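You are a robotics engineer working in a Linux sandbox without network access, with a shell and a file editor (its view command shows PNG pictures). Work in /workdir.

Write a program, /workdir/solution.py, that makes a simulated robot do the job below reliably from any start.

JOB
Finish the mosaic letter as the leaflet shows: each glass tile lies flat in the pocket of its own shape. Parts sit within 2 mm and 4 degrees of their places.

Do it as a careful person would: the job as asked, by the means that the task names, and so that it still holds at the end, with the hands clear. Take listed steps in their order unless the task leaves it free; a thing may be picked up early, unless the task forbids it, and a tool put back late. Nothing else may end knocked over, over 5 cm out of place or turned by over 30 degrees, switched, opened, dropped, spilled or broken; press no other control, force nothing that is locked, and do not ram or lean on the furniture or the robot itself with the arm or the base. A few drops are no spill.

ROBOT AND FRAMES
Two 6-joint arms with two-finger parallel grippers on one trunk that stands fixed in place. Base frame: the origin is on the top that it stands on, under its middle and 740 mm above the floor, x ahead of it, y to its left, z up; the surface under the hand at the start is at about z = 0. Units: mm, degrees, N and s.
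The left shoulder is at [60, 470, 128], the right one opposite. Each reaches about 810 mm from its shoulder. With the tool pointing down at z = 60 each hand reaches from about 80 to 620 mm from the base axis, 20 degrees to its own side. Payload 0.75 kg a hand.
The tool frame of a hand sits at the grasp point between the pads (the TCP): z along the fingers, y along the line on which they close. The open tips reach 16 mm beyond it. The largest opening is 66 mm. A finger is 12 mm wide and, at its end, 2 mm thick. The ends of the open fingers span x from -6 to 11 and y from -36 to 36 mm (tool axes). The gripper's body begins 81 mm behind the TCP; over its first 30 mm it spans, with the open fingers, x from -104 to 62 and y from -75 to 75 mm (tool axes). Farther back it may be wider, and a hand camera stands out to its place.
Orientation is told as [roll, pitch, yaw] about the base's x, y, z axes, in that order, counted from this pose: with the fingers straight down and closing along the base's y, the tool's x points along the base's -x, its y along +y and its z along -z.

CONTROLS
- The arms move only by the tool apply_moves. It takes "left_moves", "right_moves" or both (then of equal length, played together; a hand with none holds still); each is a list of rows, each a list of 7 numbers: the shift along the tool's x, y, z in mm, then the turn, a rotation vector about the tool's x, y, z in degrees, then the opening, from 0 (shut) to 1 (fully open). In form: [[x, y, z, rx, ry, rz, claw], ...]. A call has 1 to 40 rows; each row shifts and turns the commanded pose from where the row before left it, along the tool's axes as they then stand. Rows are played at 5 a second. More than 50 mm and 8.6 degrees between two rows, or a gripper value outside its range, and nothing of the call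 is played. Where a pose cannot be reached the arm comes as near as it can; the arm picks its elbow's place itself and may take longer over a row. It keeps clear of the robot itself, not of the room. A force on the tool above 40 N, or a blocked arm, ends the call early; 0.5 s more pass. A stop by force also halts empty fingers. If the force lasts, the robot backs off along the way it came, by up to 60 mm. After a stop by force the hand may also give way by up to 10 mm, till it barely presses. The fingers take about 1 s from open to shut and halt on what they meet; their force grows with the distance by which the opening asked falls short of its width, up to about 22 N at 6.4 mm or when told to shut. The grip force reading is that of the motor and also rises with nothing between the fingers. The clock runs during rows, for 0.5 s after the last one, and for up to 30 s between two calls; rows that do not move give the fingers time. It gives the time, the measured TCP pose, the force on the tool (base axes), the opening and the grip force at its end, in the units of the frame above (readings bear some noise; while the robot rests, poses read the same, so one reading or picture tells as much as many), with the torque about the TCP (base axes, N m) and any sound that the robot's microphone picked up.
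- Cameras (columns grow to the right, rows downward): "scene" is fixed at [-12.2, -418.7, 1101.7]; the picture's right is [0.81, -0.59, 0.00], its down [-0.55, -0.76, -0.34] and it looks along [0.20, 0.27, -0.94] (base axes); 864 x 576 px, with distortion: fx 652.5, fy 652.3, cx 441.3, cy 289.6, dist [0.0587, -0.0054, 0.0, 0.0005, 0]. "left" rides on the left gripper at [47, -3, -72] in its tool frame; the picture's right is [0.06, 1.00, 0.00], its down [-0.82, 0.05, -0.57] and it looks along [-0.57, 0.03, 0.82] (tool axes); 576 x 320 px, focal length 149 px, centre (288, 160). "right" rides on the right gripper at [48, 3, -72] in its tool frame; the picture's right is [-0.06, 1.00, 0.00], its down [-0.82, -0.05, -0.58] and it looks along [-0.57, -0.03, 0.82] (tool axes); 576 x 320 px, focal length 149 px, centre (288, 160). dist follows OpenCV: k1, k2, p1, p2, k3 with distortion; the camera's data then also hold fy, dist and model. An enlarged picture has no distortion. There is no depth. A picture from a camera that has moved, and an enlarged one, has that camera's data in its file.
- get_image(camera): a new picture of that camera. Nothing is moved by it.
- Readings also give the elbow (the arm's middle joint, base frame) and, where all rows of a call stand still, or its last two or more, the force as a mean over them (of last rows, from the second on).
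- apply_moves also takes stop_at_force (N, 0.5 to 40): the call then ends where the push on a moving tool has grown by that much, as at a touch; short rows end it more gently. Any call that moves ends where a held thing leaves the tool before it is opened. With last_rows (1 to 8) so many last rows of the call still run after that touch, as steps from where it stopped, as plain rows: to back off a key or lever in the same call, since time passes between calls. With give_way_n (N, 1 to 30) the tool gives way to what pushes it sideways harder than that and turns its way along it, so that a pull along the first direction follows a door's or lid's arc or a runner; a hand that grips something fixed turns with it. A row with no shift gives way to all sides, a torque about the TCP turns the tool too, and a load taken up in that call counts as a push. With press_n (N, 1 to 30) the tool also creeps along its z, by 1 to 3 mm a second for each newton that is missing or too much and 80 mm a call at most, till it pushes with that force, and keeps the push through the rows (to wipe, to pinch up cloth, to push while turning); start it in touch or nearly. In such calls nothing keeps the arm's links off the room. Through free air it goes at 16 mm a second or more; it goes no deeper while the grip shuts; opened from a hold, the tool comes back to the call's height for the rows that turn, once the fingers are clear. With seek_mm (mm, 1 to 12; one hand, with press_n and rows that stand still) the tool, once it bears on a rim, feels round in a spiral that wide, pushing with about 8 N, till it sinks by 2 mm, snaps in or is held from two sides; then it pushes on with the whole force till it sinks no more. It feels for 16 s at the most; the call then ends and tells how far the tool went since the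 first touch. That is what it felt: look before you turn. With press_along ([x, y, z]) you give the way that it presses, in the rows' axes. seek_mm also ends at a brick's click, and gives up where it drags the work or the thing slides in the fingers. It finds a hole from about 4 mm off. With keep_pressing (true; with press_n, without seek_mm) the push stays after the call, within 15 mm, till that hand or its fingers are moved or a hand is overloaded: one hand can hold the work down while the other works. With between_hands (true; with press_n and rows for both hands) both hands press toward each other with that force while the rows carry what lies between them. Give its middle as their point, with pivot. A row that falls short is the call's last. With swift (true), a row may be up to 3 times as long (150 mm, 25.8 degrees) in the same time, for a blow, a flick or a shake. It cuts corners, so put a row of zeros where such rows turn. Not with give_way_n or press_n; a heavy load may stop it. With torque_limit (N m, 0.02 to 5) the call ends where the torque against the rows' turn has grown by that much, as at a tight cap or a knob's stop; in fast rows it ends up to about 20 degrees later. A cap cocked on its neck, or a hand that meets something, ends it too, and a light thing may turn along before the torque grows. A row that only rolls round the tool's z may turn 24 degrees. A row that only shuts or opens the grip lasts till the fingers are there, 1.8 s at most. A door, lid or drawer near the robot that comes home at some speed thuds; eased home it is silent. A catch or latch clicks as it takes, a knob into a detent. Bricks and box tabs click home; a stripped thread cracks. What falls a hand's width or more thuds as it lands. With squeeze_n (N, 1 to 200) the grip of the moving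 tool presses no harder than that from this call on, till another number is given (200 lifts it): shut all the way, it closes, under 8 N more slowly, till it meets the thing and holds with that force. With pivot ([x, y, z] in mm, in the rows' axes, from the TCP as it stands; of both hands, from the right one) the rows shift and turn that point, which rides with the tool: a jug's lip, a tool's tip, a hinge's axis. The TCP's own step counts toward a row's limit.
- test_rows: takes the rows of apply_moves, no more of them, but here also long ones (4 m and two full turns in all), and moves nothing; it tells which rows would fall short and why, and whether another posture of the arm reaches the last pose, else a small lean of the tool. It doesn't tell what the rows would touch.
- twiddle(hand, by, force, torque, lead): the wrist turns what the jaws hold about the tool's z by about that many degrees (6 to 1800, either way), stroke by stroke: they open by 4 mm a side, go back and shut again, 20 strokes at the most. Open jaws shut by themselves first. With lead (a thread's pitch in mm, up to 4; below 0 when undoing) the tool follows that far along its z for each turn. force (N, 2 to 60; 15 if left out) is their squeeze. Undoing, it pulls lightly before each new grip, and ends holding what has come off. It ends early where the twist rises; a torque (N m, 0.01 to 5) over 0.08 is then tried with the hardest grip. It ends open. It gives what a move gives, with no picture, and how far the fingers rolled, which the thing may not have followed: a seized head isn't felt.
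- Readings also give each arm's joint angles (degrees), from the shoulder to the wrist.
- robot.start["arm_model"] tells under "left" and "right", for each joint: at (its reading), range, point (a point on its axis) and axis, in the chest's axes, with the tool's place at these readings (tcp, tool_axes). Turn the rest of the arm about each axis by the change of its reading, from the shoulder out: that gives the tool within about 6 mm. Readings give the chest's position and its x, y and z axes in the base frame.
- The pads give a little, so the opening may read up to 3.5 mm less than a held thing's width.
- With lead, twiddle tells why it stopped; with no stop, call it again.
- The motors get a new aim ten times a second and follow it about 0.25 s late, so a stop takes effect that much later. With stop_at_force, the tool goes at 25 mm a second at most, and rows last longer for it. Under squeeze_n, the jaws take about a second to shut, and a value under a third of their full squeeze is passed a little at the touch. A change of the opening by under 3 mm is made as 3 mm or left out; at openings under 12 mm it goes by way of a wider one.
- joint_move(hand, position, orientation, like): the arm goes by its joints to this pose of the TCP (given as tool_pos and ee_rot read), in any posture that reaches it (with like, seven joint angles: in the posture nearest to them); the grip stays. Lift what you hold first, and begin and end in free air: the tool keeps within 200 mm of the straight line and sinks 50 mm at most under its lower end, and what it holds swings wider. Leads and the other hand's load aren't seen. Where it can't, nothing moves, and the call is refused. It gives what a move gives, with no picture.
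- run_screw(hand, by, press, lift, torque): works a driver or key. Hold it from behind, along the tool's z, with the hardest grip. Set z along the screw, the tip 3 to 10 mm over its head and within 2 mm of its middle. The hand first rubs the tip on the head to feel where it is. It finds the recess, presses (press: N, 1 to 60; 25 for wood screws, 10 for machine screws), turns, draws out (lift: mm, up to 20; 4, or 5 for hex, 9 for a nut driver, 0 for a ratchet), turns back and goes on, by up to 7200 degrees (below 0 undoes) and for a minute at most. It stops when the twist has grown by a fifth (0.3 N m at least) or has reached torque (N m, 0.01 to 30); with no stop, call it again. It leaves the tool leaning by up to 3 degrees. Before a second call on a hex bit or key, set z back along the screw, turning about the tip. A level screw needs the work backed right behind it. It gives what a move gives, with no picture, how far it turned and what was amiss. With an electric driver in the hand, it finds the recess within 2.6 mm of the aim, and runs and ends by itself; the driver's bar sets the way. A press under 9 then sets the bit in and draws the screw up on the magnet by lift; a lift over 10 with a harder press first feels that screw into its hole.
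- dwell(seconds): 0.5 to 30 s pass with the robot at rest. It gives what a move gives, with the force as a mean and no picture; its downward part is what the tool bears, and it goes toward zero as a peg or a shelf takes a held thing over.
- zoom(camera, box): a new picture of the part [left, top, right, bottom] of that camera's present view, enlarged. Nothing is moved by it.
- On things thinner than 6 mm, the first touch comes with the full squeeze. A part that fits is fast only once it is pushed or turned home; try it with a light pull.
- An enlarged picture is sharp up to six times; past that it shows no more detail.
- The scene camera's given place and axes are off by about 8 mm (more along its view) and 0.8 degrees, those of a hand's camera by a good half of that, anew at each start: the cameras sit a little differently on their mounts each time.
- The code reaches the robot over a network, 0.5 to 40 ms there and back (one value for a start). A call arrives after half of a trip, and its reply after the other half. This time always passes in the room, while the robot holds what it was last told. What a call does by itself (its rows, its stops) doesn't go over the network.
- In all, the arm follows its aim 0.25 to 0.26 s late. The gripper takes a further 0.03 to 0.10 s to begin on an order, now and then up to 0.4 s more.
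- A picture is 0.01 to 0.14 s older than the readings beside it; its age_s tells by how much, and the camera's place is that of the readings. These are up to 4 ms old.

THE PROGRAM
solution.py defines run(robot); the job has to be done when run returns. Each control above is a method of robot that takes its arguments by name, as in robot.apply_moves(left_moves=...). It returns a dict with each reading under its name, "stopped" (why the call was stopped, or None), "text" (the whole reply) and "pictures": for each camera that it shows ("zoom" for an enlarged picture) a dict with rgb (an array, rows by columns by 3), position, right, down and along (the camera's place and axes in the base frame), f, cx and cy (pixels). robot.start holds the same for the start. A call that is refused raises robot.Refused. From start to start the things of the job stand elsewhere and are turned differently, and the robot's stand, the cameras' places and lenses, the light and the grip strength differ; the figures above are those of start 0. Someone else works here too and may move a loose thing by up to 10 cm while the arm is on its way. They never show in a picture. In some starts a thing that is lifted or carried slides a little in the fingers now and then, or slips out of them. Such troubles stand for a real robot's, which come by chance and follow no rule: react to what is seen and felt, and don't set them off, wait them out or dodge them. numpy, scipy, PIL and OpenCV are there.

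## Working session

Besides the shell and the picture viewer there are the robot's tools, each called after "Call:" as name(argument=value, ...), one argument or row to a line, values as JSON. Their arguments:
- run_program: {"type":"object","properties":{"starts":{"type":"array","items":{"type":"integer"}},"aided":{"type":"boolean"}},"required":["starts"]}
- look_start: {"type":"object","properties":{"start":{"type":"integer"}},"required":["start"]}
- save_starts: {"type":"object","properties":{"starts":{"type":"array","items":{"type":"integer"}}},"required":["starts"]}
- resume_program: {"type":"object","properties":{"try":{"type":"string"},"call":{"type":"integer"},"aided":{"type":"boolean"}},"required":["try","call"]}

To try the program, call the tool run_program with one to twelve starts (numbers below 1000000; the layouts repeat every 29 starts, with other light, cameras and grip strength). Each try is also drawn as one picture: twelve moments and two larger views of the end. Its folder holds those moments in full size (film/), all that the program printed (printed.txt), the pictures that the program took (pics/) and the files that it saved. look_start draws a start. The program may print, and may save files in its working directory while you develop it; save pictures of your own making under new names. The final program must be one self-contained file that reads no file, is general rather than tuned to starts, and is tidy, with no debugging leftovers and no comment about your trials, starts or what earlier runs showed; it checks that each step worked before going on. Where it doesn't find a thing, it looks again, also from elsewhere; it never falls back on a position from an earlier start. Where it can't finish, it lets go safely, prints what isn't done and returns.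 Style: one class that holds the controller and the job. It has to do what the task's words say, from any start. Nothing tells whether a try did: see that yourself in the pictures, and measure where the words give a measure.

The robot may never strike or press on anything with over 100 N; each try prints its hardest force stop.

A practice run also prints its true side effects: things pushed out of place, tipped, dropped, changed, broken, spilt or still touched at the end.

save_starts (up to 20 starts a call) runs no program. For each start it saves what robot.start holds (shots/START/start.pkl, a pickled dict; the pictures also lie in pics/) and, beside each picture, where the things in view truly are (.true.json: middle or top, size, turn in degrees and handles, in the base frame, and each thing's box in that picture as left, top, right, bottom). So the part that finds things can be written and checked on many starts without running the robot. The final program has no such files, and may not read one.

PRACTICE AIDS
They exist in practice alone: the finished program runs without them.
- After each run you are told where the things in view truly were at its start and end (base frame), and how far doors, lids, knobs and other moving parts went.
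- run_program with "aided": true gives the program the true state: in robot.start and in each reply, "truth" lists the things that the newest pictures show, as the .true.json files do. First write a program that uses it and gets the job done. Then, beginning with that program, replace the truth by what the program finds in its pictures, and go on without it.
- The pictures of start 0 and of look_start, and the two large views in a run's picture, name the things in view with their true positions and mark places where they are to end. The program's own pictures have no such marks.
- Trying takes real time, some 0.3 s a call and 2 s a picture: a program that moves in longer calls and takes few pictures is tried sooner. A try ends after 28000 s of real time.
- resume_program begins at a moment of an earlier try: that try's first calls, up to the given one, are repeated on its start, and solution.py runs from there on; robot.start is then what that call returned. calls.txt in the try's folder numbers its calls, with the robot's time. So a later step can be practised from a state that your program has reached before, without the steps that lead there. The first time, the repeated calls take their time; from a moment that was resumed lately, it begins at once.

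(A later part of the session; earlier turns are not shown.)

Call:
run_program(
  starts=[2032,2041,2045,2048,2049,2050,2053,2054,2055,2056,2057,2058],
)

```text
start 2032: the program ran to its end; ended at 701 s after 525 calls; force stops 0; side effects: none; picture: runs/033_start2032/film.png
truly, at the start (base frame, mm): glass tile middle [306.0, -403.0, 7.0], turned 73.0 degrees; glass tile middle [337.0, 531.0, 7.0], turned -147.0 degrees; glass tile middle [75.0, -230.0, 7.0], turned 139.0 degrees; glass tile middle [201.0, 497.0, 7.0], turned -79.0 degrees; glass tile middle [406.0, -182.0, 7.0], turned 11.0 degrees; glass tile middle [120.0, 268.0, 7.0], turned -53.0 degrees; glass tile middle [340.0, -83.0, 7.0], turned -80.0 degrees; glass tile middle [312.0, -193.0, 7.0], turned 117.0 degrees; glass tile middle [207.0, 336.0, 7.0], turned -49.0 degrees; glass tile middle [350.0, 436.0, 7.0], turned 102.0 degrees; glass tile middle [301.0, 269.0, 7.0], turned -131.0 degrees; glass tile middle [231.0, -255.0, 7.0], turned 103.0 degrees; mosaic letter blank middle [302.0, 90.0, 16.0], turned -90.0 degrees; leaflet middle [570.0, 90.0, 133.0], turned -88.0 degrees
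truly, at the end (base frame, mm): glass tile middle [380.0, 174.0, 33.0], turned -91.0 degrees; glass tile middle [346.0, 174.0, 33.0], turned -90.0 degrees; glass tile middle [308.0, 174.0, 33.0], turned -90.0 degrees; glass tile middle [269.0, 169.0, 33.0], turned -91.0 degrees; glass tile middle [241.0, 146.0, 33.0], turned -90.0 degrees; glass tile middle [224.0, 118.0, 33.0], turned -90.0 degrees; glass tile middle [222.0, 84.0, 33.0], turned -90.0 degrees; glass tile middle [232.0, 39.0, 33.0], turned -90.0 degrees; glass tile middle [269.0, 16.0, 33.0], turned -90.0 degrees; glass tile middle [317.0, 6.0, 33.0], turned -91.0 degrees; glass tile middle [355.0, 6.0, 33.0], turned -91.0 degrees; glass tile middle [385.0, 6.0, 33.0], turned -91.0 degrees; masking tape middle [600.0, -480.0, 13.0], turned -40.0 degrees; glue bottle middle [600.0, 660.0, 88.0], turned -80.0 degrees; mosaic letter blank middle [302.0, 90.0, 16.0], turned -90.0 degrees
tile 1 is not where it was; looking again
the left arm stopped in row 6 (left hand): the held thing left the tool; the commanded pose is now the measured one; looking again
All twelve tiles lie flat in their pockets.

start 2041: the program ran to its end; ended at 565 s after 433 calls; force stops 0; side effects: none; picture: runs/033_start2041/film.png
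truly, at the start (base frame, mm): glass tile middle [204.0, -338.0, 7.0], turned -175.0 degrees; glass tile middle [71.0, 299.0, 7.0], turned 161.0 degrees; glass tile middle [413.0, -365.0, 7.0], turned -175.0 degrees; glass tile middle [221.0, 295.0, 7.0], turned 132.0 degrees; glass tile middle [255.0, -465.0, 7.0], turned 121.0 degrees; glass tile middle [227.0, 151.0, 7.0], turned 60.0 degrees; glass tile middle [228.0, -264.0, 7.0], turned -105.0 degrees; glass tile middle [362.0, -249.0, 7.0], turned 109.0 degrees; glass tile middle [349.0, 118.0, 7.0], turned -85.0 degrees; glass tile middle [105.0, 216.0, 7.0], turned 60.0 degrees; glass tile middle [441.0, 199.0, 7.0], turned 75.0 degrees; glass tile middle [350.0, -530.0, 7.0], turned -108.0 degrees; leaflet middle [538.0, -82.0, 133.0], turned -90.0 degrees; mosaic letter blank middle [252.0, -60.0, 16.0], turned -90.0 degrees
truly, at the end (base frame, mm): glass tile middle [330.0, 24.0, 33.0], turned -90.0 degrees; glass tile middle [296.0, 24.0, 33.0], turned -89.0 degrees; glass tile middle [259.0, 23.0, 33.0], turned -90.0 degrees; glass tile middle [218.0, 18.0, 33.0], turned -90.0 degrees; glass tile middle [190.0, -6.0, 33.0], turned -90.0 degrees; glass tile middle [175.0, -32.0, 33.0], turned -90.0 degrees; glass tile middle [173.0, -67.0, 33.0], turned -90.0 degrees; glass tile middle [183.0, -111.0, 33.0], turned -90.0 degrees; glass tile middle [221.0, -136.0, 33.0], turned -90.0 degrees; glass tile middle [268.0, -144.0, 33.0], turned -90.0 degrees; glass tile middle [306.0, -144.0, 33.0], turned -91.0 degrees; glass tile middle [336.0, -145.0, 33.0], turned -90.0 degrees; glue bottle middle [550.0, 510.0, 88.0], turned -80.0 degrees; masking tape middle [550.0, -630.0, 13.0], turned -40.0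 degrees; mosaic letter blank middle [252.0, -60.0, 16.0], turned -90.0 degrees
the left arm stopped in row 4 (left hand): the held thing left the tool; the commanded pose is now the measured one; looking again
All twelve tiles lie flat in their pockets.

start 2045: the program ran to its end; ended at 619 s after 493 calls; force stops 0; side effects: none; picture: runs/033_start2045/film.png
truly, at the start (base frame, mm): glass tile middle [275.0, -270.0, 7.0], turned 75.0 degrees; glass tile middle [323.0, 444.0, 7.0], turned 51.0 degrees; glass tile middle [510.0, -317.0, 7.0], turned -11.0 degrees; glass tile middle [442.0, 269.0, 7.0], turned -34.0 degrees; glass tile middle [248.0, -384.0, 7.0], turned 21.0 degrees; glass tile middle [328.0, 251.0, 7.0], turned -6.0 degrees; glass tile middle [387.0, -184.0, 7.0], turned 125.0 degrees; glass tile middle [121.0, -318.0, 7.0], turned 146.0 degrees; glass tile middle [255.0, 224.0, 7.0], turned 10.0 degrees; glass tile middle [154.0, 370.0, 7.0], turned 132.0 degrees; glass tile middle [230.0, 323.0, 7.0], turned -162.0 degrees; glass tile middle [306.0, -164.0, 7.0], turned 22.0 degrees; mosaic letter blank middle [302.0, 40.0, 16.0], turned -90.0 degrees; leaflet middle [549.0, -6.0, 133.0], turned -93.0 degrees
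truly, at the end (base frame, mm): glass tile middle [380.0, 124.0, 33.0], turned -90.0 degrees; glass tile middle [346.0, 124.0, 33.0], turned -90.0 degrees; glass tile middle [308.0, 124.0, 33.0], turned -90.0 degrees; glass tile middle [268.0, 119.0, 33.0], turned -90.0 degrees; glass tile middle [241.0, 94.0, 33.0], turned -90.0 degrees; glass tile middle [224.0, 68.0, 33.0], turned -90.0 degrees; glass tile middle [223.0, 33.0, 33.0], turned -90.0 degrees; glass tile middle [233.0, -11.0, 33.0], turned -90.0 degrees; glass tile middle [270.0, -36.0, 33.0], turned -90.0 degrees; glass tile middle [318.0, -43.0, 33.0], turned -90.0 degrees; glass tile middle [356.0, -44.0, 33.0], turned -90.0 degrees; glass tile middle [385.0, -45.0, 33.0], turned -90.0 degrees; masking tape middle [600.0, -530.0, 13.0], turned -40.0 degrees; glue bottle middle [600.0, 610.0, 88.0], turned -80.0 degrees
tile 3 is not where it was; looking again
the left arm stopped in row 4 (left hand): the held thing left the tool; the commanded pose is now the measured one; looking again
All twelve tiles lie flat in their pockets.

start 2048: the program ran to its end; ended at 555 s after 466 calls; force stops 0; side effects: none; picture: runs/033_start2048/film.png
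truly, at the start (base frame, mm): glass tile middle [168.0, -58.0, 7.0], turned -159.0 degrees; glass tile middle [388.0, 533.0, 7.0], turned -67.0 degrees; glass tile middle [230.0, -148.0, 7.0], turned -54.0 degrees; glass tile middle [301.0, 318.0, 7.0], turned 68.0 degrees; glass tile middle [295.0, -216.0, 7.0], turned 93.0 degrees; glass tile middle [56.0, 239.0, 7.0], turned 40.0 degrees; glass tile middle [328.0, -120.0, 7.0], turned -49.0 degrees; glass tile middle [9.0, -102.0, 7.0], turned -141.0 degrees; glass tile middle [218.0, 338.0, 7.0], turned 15.0 degrees; glass tile middle [218.0, 502.0, 7.0], turned -27.0 degrees; glass tile middle [339.0, 614.0, 7.0], turned 115.0 degrees; glass tile middle [280.0, -42.0, 7.0], turned -13.0 degrees; masking tape middle [550.0, -430.0, 13.0], turned -40.0 degrees; mosaic letter blank middle [252.0, 140.0, 16.0], turned -90.0 degrees; glue bottle middle [550.0, 710.0, 88.0], turned -80.0 degrees; leaflet middle [533.0, 124.0, 133.0], turned -89.0 degrees
truly, at the end (base frame, mm): glass tile middle [330.0, 224.0, 33.0], turned -91.0 degrees; glass tile middle [295.0, 225.0, 33.0], turned -90.0 degrees; glass tile middle [258.0, 224.0, 33.0], turned -90.0 degrees; glass tile middle [218.0, 219.0, 33.0], turned -90.0 degrees; glass tile middle [190.0, 195.0, 33.0], turned -89.0 degrees; glass tile middle [174.0, 168.0, 33.0], turned -90.0 degrees; glass tile middle [173.0, 133.0, 33.0], turned -90.0 degrees; glass tile middle [183.0, 88.0, 33.0], turned -90.0 degrees; glass tile middle [219.0, 65.0, 33.0], turned -90.0 degrees; glass tile middle [268.0, 57.0, 33.0], turned -90.0 degrees; glass tile middle [306.0, 56.0, 33.0], turned -90.0 degrees; glass tile middle [337.0, 57.0, 33.0], turned -90.0 degrees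; masking tape middle [550.0, -430.0, 13.0], turned -40.0 degrees; mosaic letter blank middle [252.0, 140.0, 16.0], turned -90.0 degrees; glue bottle middle [550.0, 710.0, 88.0], turned -80.0 degrees; leaflet middle [533.0, 124.0, 133.0], turned -89.0 degrees
the left arm stopped in row 4 (left hand): the held thing left the tool; the commanded pose is now the measured one; looking again
All twelve tiles lie flat in their pockets.

start 2049: the program ran to its end; ended at 612 s after 479 calls; force stops 0; side effects: none; picture: runs/033_start2049/film.png
truly, at the start (base frame, mm): glass tile middle [337.0, -182.0, 7.0], turned -159.0 degrees; glass tile middle [269.0, 385.0, 7.0], turned -70.0 degrees; glass tile middle [239.0, -186.0, 7.0], turned -142.0 degrees; glass tile middle [185.0, 235.0, 7.0], turned 132.0 degrees; glass tile middle [257.0, -395.0, 7.0], turned 141.0 degrees; glass tile middle [420.0, 191.0, 7.0], turned -139.0 degrees; glass tile middle [42.0, -268.0, 7.0], turned 3.0 degrees; glass tile middle [144.0, 58.0, 7.0], turned -1.0 degrees; glass tile middle [315.0, 259.0, 7.0], turned 97.0 degrees; glass tile middle [170.0, 342.0, 7.0], turned 173.0 degrees; glass tile middle [420.0, 277.0, 7.0], turned -52.0 degrees; glass tile middle [423.0, -306.0, 7.0], turned 101.0 degrees; mosaic letter blank middle [302.0, -10.0, 16.0], turned -90.0 degrees; leaflet middle [574.0, 28.0, 133.0], turned -92.0 degrees
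truly, at the end (base frame, mm): glass tile middle [378.0, 73.0, 33.0], turned -90.0 degrees; glass tile middle [344.0, 73.0, 33.0], turned -90.0 degrees; glass tile middle [307.0, 73.0, 33.0], turned -90.0 degrees; glass tile middle [267.0, 67.0, 33.0], turned -90.0 degrees; glass tile middle [240.0, 42.0, 33.0], turned -90.0 degrees; glass tile middle [223.0, 15.0, 33.0], turned -89.0 degrees; glass tile middle [222.0, -19.0, 33.0], turned -90.0 degrees; glass tile middle [232.0, -63.0, 33.0], turned -90.0 degrees; glass tile middle [269.0, -87.0, 33.0], turned -90.0 degrees; glass tile middle [318.0, -96.0, 33.0], turned -90.0 degrees; glass tile middle [356.0, -95.0, 33.0], turned -90.0 degrees; glass tile middle [385.0, -95.0, 33.0], turned -90.0 degrees; glue bottle middle [600.0, 560.0, 88.0], turned -80.0 degrees; masking tape middle [600.0, -580.0, 13.0], turned -40.0 degrees
the right arm stopped in row 4 (right hand): the held thing left the tool; the commanded pose is now the measured one; looking again
All twelve tiles lie flat in their pockets.

start 2050: the program ran to its end; ended at 533 s after 428 calls; force stops 0; side effects: none; picture: runs/033_start2050/film.png
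truly, at the start (base frame, mm): glass tile middle [302.0, -365.0, 7.0], turned 27.0 degrees; glass tile middle [288.0, 531.0, 7.0], turned -79.0 degrees; glass tile middle [311.0, -229.0, 7.0], turned 176.0 degrees; glass tile middle [75.0, 235.0, 7.0], turned -166.0 degrees; glass tile middle [399.0, -129.0, 7.0], turned -103.0 degrees; glass tile middle [345.0, 250.0, 7.0], turned 161.0 degrees; glass tile middle [124.0, -212.0, 7.0], turned -177.0 degrees; glass tile middle [199.0, -161.0, 7.0], turned -177.0 degrees; glass tile middle [248.0, 283.0, 7.0], turned 155.0 degrees; glass tile middle [139.0, 309.0, 7.0], turned 19.0 degrees; glass tile middle [193.0, 387.0, 7.0], turned -172.0 degrees; glass tile middle [384.0, -264.0, 7.0], turned -18.0 degrees; mosaic letter blank middle [302.0, 90.0, 16.0], turned -90.0 degrees; leaflet middle [569.0, 119.0, 133.0], turned -92.0 degrees
truly, at the end (base frame, mm): glass tile middle [379.0, 174.0, 33.0], turned -90.0 degrees; glass tile middle [345.0, 175.0, 33.0], turned -90.0 degrees; glass tile middle [309.0, 174.0, 33.0], turned -90.0 degrees; glass tile middle [268.0, 169.0, 33.0], turned -90.0 degrees; glass tile middle [240.0, 145.0, 33.0], turned -90.0 degrees; glass tile middle [224.0, 118.0, 33.0], turned -90.0 degrees; glass tile middle [223.0, 84.0, 33.0], turned -90.0 degrees; glass tile middle [233.0, 39.0, 33.0], turned -90.0 degrees; glass tile middle [270.0, 15.0, 33.0], turned -90.0 degrees; glass tile middle [319.0, 7.0, 33.0], turned -90.0 degrees; glass tile middle [356.0, 6.0, 33.0], turned -90.0 degrees; glass tile middle [387.0, 7.0, 33.0], turned -90.0 degrees; masking tape middle [600.0, -480.0, 13.0], turned -40.0 degrees; glue bottle middle [600.0, 660.0, 88.0], turned -80.0 degrees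; mosaic letter blank middle [302.0, 90.0, 16.0], turned -90.0 degrees; leaflet middle [569.0, 119.0, 133.0], turned -92.0 degrees
All twelve tiles lie flat in their pockets.

start 2053: the program ran to its end; ended at 524 s after 404 calls; force stops 0; side effects: none; picture: runs/033_start2053/film.png
truly, at the start (base frame, mm): glass tile middle [369.0, -394.0, 7.0], turned -43.0 degrees; glass tile middle [335.0, 556.0, 7.0], turned 154.0 degrees; glass tile middle [411.0, -120.0, 7.0], turned 175.0 degrees; glass tile middle [248.0, 423.0, 7.0], turned 29.0 degrees; glass tile middle [528.0, -139.0, 7.0], turned 93.0 degrees; glass tile middle [76.0, 313.0, 7.0], turned 96.0 degrees; glass tile middle [356.0, -303.0, 7.0], turned 157.0 degrees; glass tile middle [238.0, -93.0, 7.0], turned -154.0 degrees; glass tile middle [352.0, 350.0, 7.0], turned 26.0 degrees; glass tile middle [255.0, 251.0, 7.0], turned -49.0 degrees; glass tile middle [433.0, 488.0, 7.0], turned -83.0 degrees; glass tile middle [247.0, -229.0, 7.0], turned 12.0 degrees; mosaic letter blank middle [302.0, 90.0, 16.0], turned -90.0 degrees; leaflet middle [569.0, 127.0, 133.0], turned -95.0 degrees
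truly, at the end (base frame, mm): glass tile middle [380.0, 174.0, 33.0], turned -90.0 degrees; glass tile middle [345.0, 175.0, 33.0], turned -90.0 degrees; glass tile middle [308.0, 174.0, 33.0], turned -90.0 degrees; glass tile middle [269.0, 169.0, 33.0], turned -90.0 degrees; glass tile middle [240.0, 145.0, 33.0], turned -90.0 degrees; glass tile middle [224.0, 118.0, 33.0], turned -90.0 degrees; glass tile middle [223.0, 83.0, 33.0], turned -90.0 degrees; glass tile middle [233.0, 39.0, 33.0], turned -90.0 degrees; glass tile middle [270.0, 15.0, 33.0], turned -90.0 degrees; glass tile middle [318.0, 7.0, 33.0], turned -91.0 degrees; glass tile middle [355.0, 7.0, 33.0], turned -90.0 degrees; glass tile middle [385.0, 6.0, 33.0], turned -90.0 degrees; masking tape middle [600.0, -480.0, 13.0], turned -40.0 degrees; glue bottle middle [600.0, 660.0, 88.0], turned -80.0 degrees; mosaic letter blank middle [302.0, 90.0, 16.0], turned -90.0 degrees; leaflet middle [569.0, 127.0, 133.0], turned -95.0 degrees
All twelve tiles lie flat in their pockets.

start 2054: the program ran to its end; ended at 659 s after 513 calls; force stops 0; side effects: none; picture: runs/033_start2054/film.png
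truly, at the start (base frame, mm): glass tile middle [400.0, -343.0, 7.0], turned 145.0 degrees; glass tile middle [5.0, 123.0, 7.0], turned -90.0 degrees; glass tile middle [289.0, -242.0, 7.0], turned -75.0 degrees; glass tile middle [406.0, 328.0, 7.0], turned -175.0 degrees; glass tile middle [266.0, -330.0, 7.0], turned -48.0 degrees; glass tile middle [306.0, 341.0, 7.0], turned 100.0 degrees; glass tile middle [295.0, -487.0, 7.0], turned -85.0 degrees; glass tile middle [29.0, -92.0, 7.0], turned 11.0 degrees; glass tile middle [194.0, 414.0, 7.0], turned 175.0 degrees; glass tile middle [256.0, 163.0, 7.0], turned -21.0 degrees; glass tile middle [306.0, 277.0, 7.0], turned -167.0 degrees; glass tile middle [99.0, -280.0, 7.0], turned 130.0 degrees; mosaic letter blank middle [252.0, -10.0, 16.0], turned -90.0 degrees; leaflet middle [519.0, -54.0, 133.0], turned -87.0 degrees
truly, at the end (base frame, mm): glass tile middle [330.0, 74.0, 33.0], turned -90.0 degrees; glass tile middle [295.0, 74.0, 33.0], turned -90.0 degrees; glass tile middle [258.0, 74.0, 33.0], turned -90.0 degrees; glass tile middle [218.0, 68.0, 33.0], turned -90.0 degrees; glass tile middle [190.0, 43.0, 33.0], turned -90.0 degrees; glass tile middle [174.0, 16.0, 33.0], turned -90.0 degrees; glass tile middle [174.0, -17.0, 33.0], turned -90.0 degrees; glass tile middle [183.0, -62.0, 33.0], turned -90.0 degrees; glass tile middle [219.0, -86.0, 33.0], turned -90.0 degrees; glass tile middle [269.0, -95.0, 33.0], turned -90.0 degrees; glass tile middle [306.0, -95.0, 33.0], turned -90.0 degrees; glass tile middle [337.0, -94.0, 33.0], turned -90.0 degrees; glue bottle middle [550.0, 560.0, 88.0], turned -80.0 degrees; masking tape middle [550.0, -580.0, 13.0], turned -40.0 degrees
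All twelve tiles lie flat in their pockets.

start 2055: the program ran to its end; ended at 544 s after 444 calls; force stops 0; side effects: none; picture: runs/033_start2055/film.png
truly, at the start (base frame, mm): glass tile middle [147.0, -364.0, 7.0], turned 40.0 degrees; glass tile middle [128.0, 246.0, 7.0], turned -93.0 degrees; glass tile middle [257.0, -484.0, 7.0], turned 7.0 degrees; glass tile middle [261.0, 377.0, 7.0], turned 67.0 degrees; glass tile middle [396.0, -481.0, 7.0], turned -88.0 degrees; glass tile middle [62.0, -103.0, 7.0], turned 44.0 degrees; glass tile middle [401.0, -599.0, 7.0], turned -18.0 degrees; glass tile middle [91.0, -200.0, 7.0], turned -110.0 degrees; glass tile middle [320.0, 191.0, 7.0], turned 58.0 degrees; glass tile middle [421.0, 57.0, 7.0], turned 136.0 degrees; glass tile middle [291.0, 97.0, 7.0], turned -127.0 degrees; glass tile middle [395.0, -386.0, 7.0], turned -137.0 degrees; glue bottle middle [600.0, 460.0, 88.0], turned -80.0 degrees; mosaic letter blank middle [302.0, -110.0, 16.0], turned -90.0 degrees; leaflet middle [581.0, -156.0, 133.0], turned -90.0 degrees
truly, at the end (base frame, mm): glass tile middle [380.0, -26.0, 33.0], turned -91.0 degrees; glass tile middle [345.0, -26.0, 33.0], turned -90.0 degrees; glass tile middle [309.0, -27.0, 33.0], turned -90.0 degrees; glass tile middle [268.0, -32.0, 33.0], turned -90.0 degrees; glass tile middle [241.0, -56.0, 33.0], turned -91.0 degrees; glass tile middle [225.0, -83.0, 33.0], turned -90.0 degrees; glass tile middle [223.0, -116.0, 33.0], turned -90.0 degrees; glass tile middle [233.0, -161.0, 33.0], turned -90.0 degrees; glass tile middle [269.0, -185.0, 33.0], turned -90.0 degrees; glass tile middle [318.0, -194.0, 33.0], turned -90.0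 degrees; glass tile middle [355.0, -194.0, 33.0], turned -91.0 degrees; glass tile middle [386.0, -194.0, 33.0], turned -90.0 degrees; glue bottle middle [600.0, 460.0, 88.0], turned -80.0 degrees; mosaic letter blank middle [302.0, -110.0, 16.0], turned -90.0 degrees; leaflet middle [581.0, -156.0, 133.0], turned -90.0 degrees; masking tape middle [600.0, -680.0, 13.0], turned -40.0 degrees
All twelve tiles lie flat in their pockets.

start 2056: the program ran to its end; ended at 466 s after 407 calls; force stops 0; side effects: none; picture: runs/033_start2056/film.png
truly, at the start (base frame, mm): glass tile middle [103.0, -239.0, 7.0], turned -164.0 degrees; glass tile middle [355.0, 297.0, 7.0], turned -94.0 degrees; glass tile middle [241.0, -212.0, 7.0], turned -3.0 degrees; glass tile middle [357.0, 378.0, 7.0], turned 118.0 degrees; glass tile middle [286.0, -285.0, 7.0], turned -24.0 degrees; glass tile middle [207.0, 377.0, 7.0], turned -80.0 degrees; glass tile middle [359.0, -224.0, 7.0], turned -98.0 degrees; glass tile middle [146.0, -356.0, 7.0], turned 135.0 degrees; glass tile middle [344.0, 164.0, 7.0], turned 15.0 degrees; glass tile middle [124.0, 221.0, 7.0], turned 51.0 degrees; glass tile middle [130.0, 52.0, 7.0], turned 111.0 degrees; glass tile middle [100.0, -141.0, 7.0], turned 127.0 degrees; mosaic letter blank middle [302.0, -10.0, 16.0], turned -90.0 degrees; leaflet middle [556.0, 58.0, 133.0], turned -95.0 degrees; glue bottle middle [600.0, 560.0, 88.0], turned -80.0 degrees
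truly, at the end (base frame, mm): glass tile middle [379.0, 74.0, 33.0], turned -90.0 degrees; glass tile middle [345.0, 75.0, 33.0], turned -90.0 degrees; glass tile middle [309.0, 73.0, 33.0], turned -90.0 degrees; glass tile middle [268.0, 69.0, 33.0], turned -90.0 degrees; glass tile middle [240.0, 45.0, 33.0], turned -90.0 degrees; glass tile middle [224.0, 18.0, 33.0], turned -90.0 degrees; glass tile middle [223.0, -16.0, 33.0], turned -90.0 degrees; glass tile middle [233.0, -61.0, 33.0], turned -90.0 degrees; glass tile middle [270.0, -85.0, 33.0], turned -90.0 degrees; glass tile middle [318.0, -94.0, 33.0], turned -90.0 degrees; glass tile middle [355.0, -95.0, 33.0], turned -90.0 degrees; glass tile middle [386.0, -94.0, 33.0], turned -90.0 degrees; glue bottle middle [600.0, 560.0, 88.0], turned -80.0 degrees; masking tape middle [600.0, -580.0, 13.0], turned -40.0 degrees
All twelve tiles lie flat in their pockets.

start 2057: the program ran to its end; ended at 558 s after 503 calls; force stops 0; side effects: none; picture: runs/033_start2057/film.png
truly, at the start (base frame, mm): glass tile middle [341.0, -177.0, 7.0], turned -53.0 degrees; glass tile middle [293.0, 417.0, 7.0], turned 1.0 degrees; glass tile middle [274.0, -262.0, 7.0], turned -74.0 degrees; glass tile middle [134.0, 320.0, 7.0], turned 102.0 degrees; glass tile middle [426.0, -266.0, 7.0], turned 95.0 degrees; glass tile middle [190.0, 469.0, 7.0], turned -65.0 degrees; glass tile middle [184.0, -394.0, 7.0], turned 139.0 degrees; glass tile middle [238.0, -186.0, 7.0], turned -12.0 degrees; glass tile middle [373.0, 195.0, 7.0], turned -117.0 degrees; glass tile middle [380.0, 310.0, 7.0], turned 85.0 degrees; glass tile middle [152.0, 140.0, 7.0], turned 16.0 degrees; glass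 tile middle [123.0, -192.0, 7.0], turned -9.0 degrees; mosaic letter blank middle [302.0, -10.0, 16.0], turned -90.0 degrees; leaflet middle [551.0, 68.0, 133.0], turned -88.0 degrees
truly, at the end (base frame, mm): glass tile middle [379.0, 74.0, 33.0], turned -90.0 degrees; glass tile middle [345.0, 74.0, 33.0], turned -90.0 degrees; glass tile middle [308.0, 73.0, 33.0], turned -90.0 degrees; glass tile middle [268.0, 68.0, 33.0], turned -90.0 degrees; glass tile middle [241.0, 43.0, 33.0], turned -90.0 degrees; glass tile middle [224.0, 17.0, 33.0], turned -90.0 degrees; glass tile middle [223.0, -16.0, 33.0], turned -90.0 degrees; glass tile middle [233.0, -61.0, 33.0], turned -91.0 degrees; glass tile middle [270.0, -85.0, 33.0], turned -90.0 degrees; glass tile middle [319.0, -94.0, 33.0], turned -90.0 degrees; glass tile middle [356.0, -95.0, 33.0], turned -90.0 degrees; glass tile middle [386.0, -95.0, 33.0], turned -90.0 degrees; glue bottle middle [600.0, 560.0, 88.0], turned -80.0 degrees; masking tape middle [600.0, -580.0, 13.0], turned -40.0 degrees
All twelve tiles lie flat in their pockets.

start 2058: the program ran to its end; ended at 577 s after 477 calls; force stops 0; side effects: none; picture: runs/033_start2058/film.png
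truly, at the start (base frame, mm): glass tile middle [150.0, -285.0, 7.0], turned 88.0 degrees; glass tile middle [369.0, 497.0, 7.0], turned -65.0 degrees; glass tile middle [115.0, -349.0, 7.0], turned -100.0 degrees; glass tile middle [289.0, 269.0, 7.0], turned -87.0 degrees; glass tile middle [43.0, -111.0, 7.0], turned 91.0 degrees; glass tile middle [222.0, 203.0, 7.0], turned 105.0 degrees; glass tile middle [399.0, -295.0, 7.0], turned -29.0 degrees; glass tile middle [331.0, -169.0, 7.0], turned 173.0 degrees; glass tile middle [99.0, 146.0, 7.0], turned -159.0 degrees; glass tile middle [309.0, 356.0, 7.0], turned -130.0 degrees; glass tile middle [453.0, 375.0, 7.0], turned -129.0 degrees; glass tile middle [464.0, -164.0, 7.0], turned 2.0 degrees; mosaic letter blank middle [302.0, 40.0, 16.0], turned -90.0 degrees; leaflet middle [576.0, 92.0, 133.0], turned -91.0 degrees
truly, at the end (base frame, mm): glass tile middle [379.0, 124.0, 33.0], turned -90.0 degrees; glass tile middle [345.0, 125.0, 33.0], turned -90.0 degrees; glass tile middle [308.0, 124.0, 33.0], turned -90.0 degrees; glass tile middle [268.0, 118.0, 33.0], turned -90.0 degrees; glass tile middle [240.0, 94.0, 33.0], turned -89.0 degrees; glass tile middle [224.0, 67.0, 33.0], turned -90.0 degrees; glass tile middle [223.0, 33.0, 33.0], turned -90.0 degrees; glass tile middle [233.0, -11.0, 33.0], turned -90.0 degrees; glass tile middle [270.0, -35.0, 33.0], turned -90.0 degrees; glass tile middle [319.0, -43.0, 33.0], turned -90.0 degrees; glass tile middle [356.0, -43.0, 33.0], turned -90.0 degrees; glass tile middle [386.0, -44.0, 33.0], turned -90.0 degrees; glue bottle middle [600.0, 610.0, 88.0], turned -80.0 degrees; masking tape middle [600.0, -530.0, 13.0], turned -40.0 degrees
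All twelve tiles lie flat in their pockets.
```

```bash
cd /workdir && md5sum solution.py dev/fallback_v5.py && python -c "import ast;ast.parse(open('solution.py').read());print('ok')" && wc -l solution.py && grep -nE "open\(|pickle|np\.load|imread|truth" solution.py | head
```

```text
f091fc256289074b3e89fc619fc15008  solution.py
f091fc256289074b3e89fc619fc15008  dev/fallback_v5.py
ok
1777 solution.py
```

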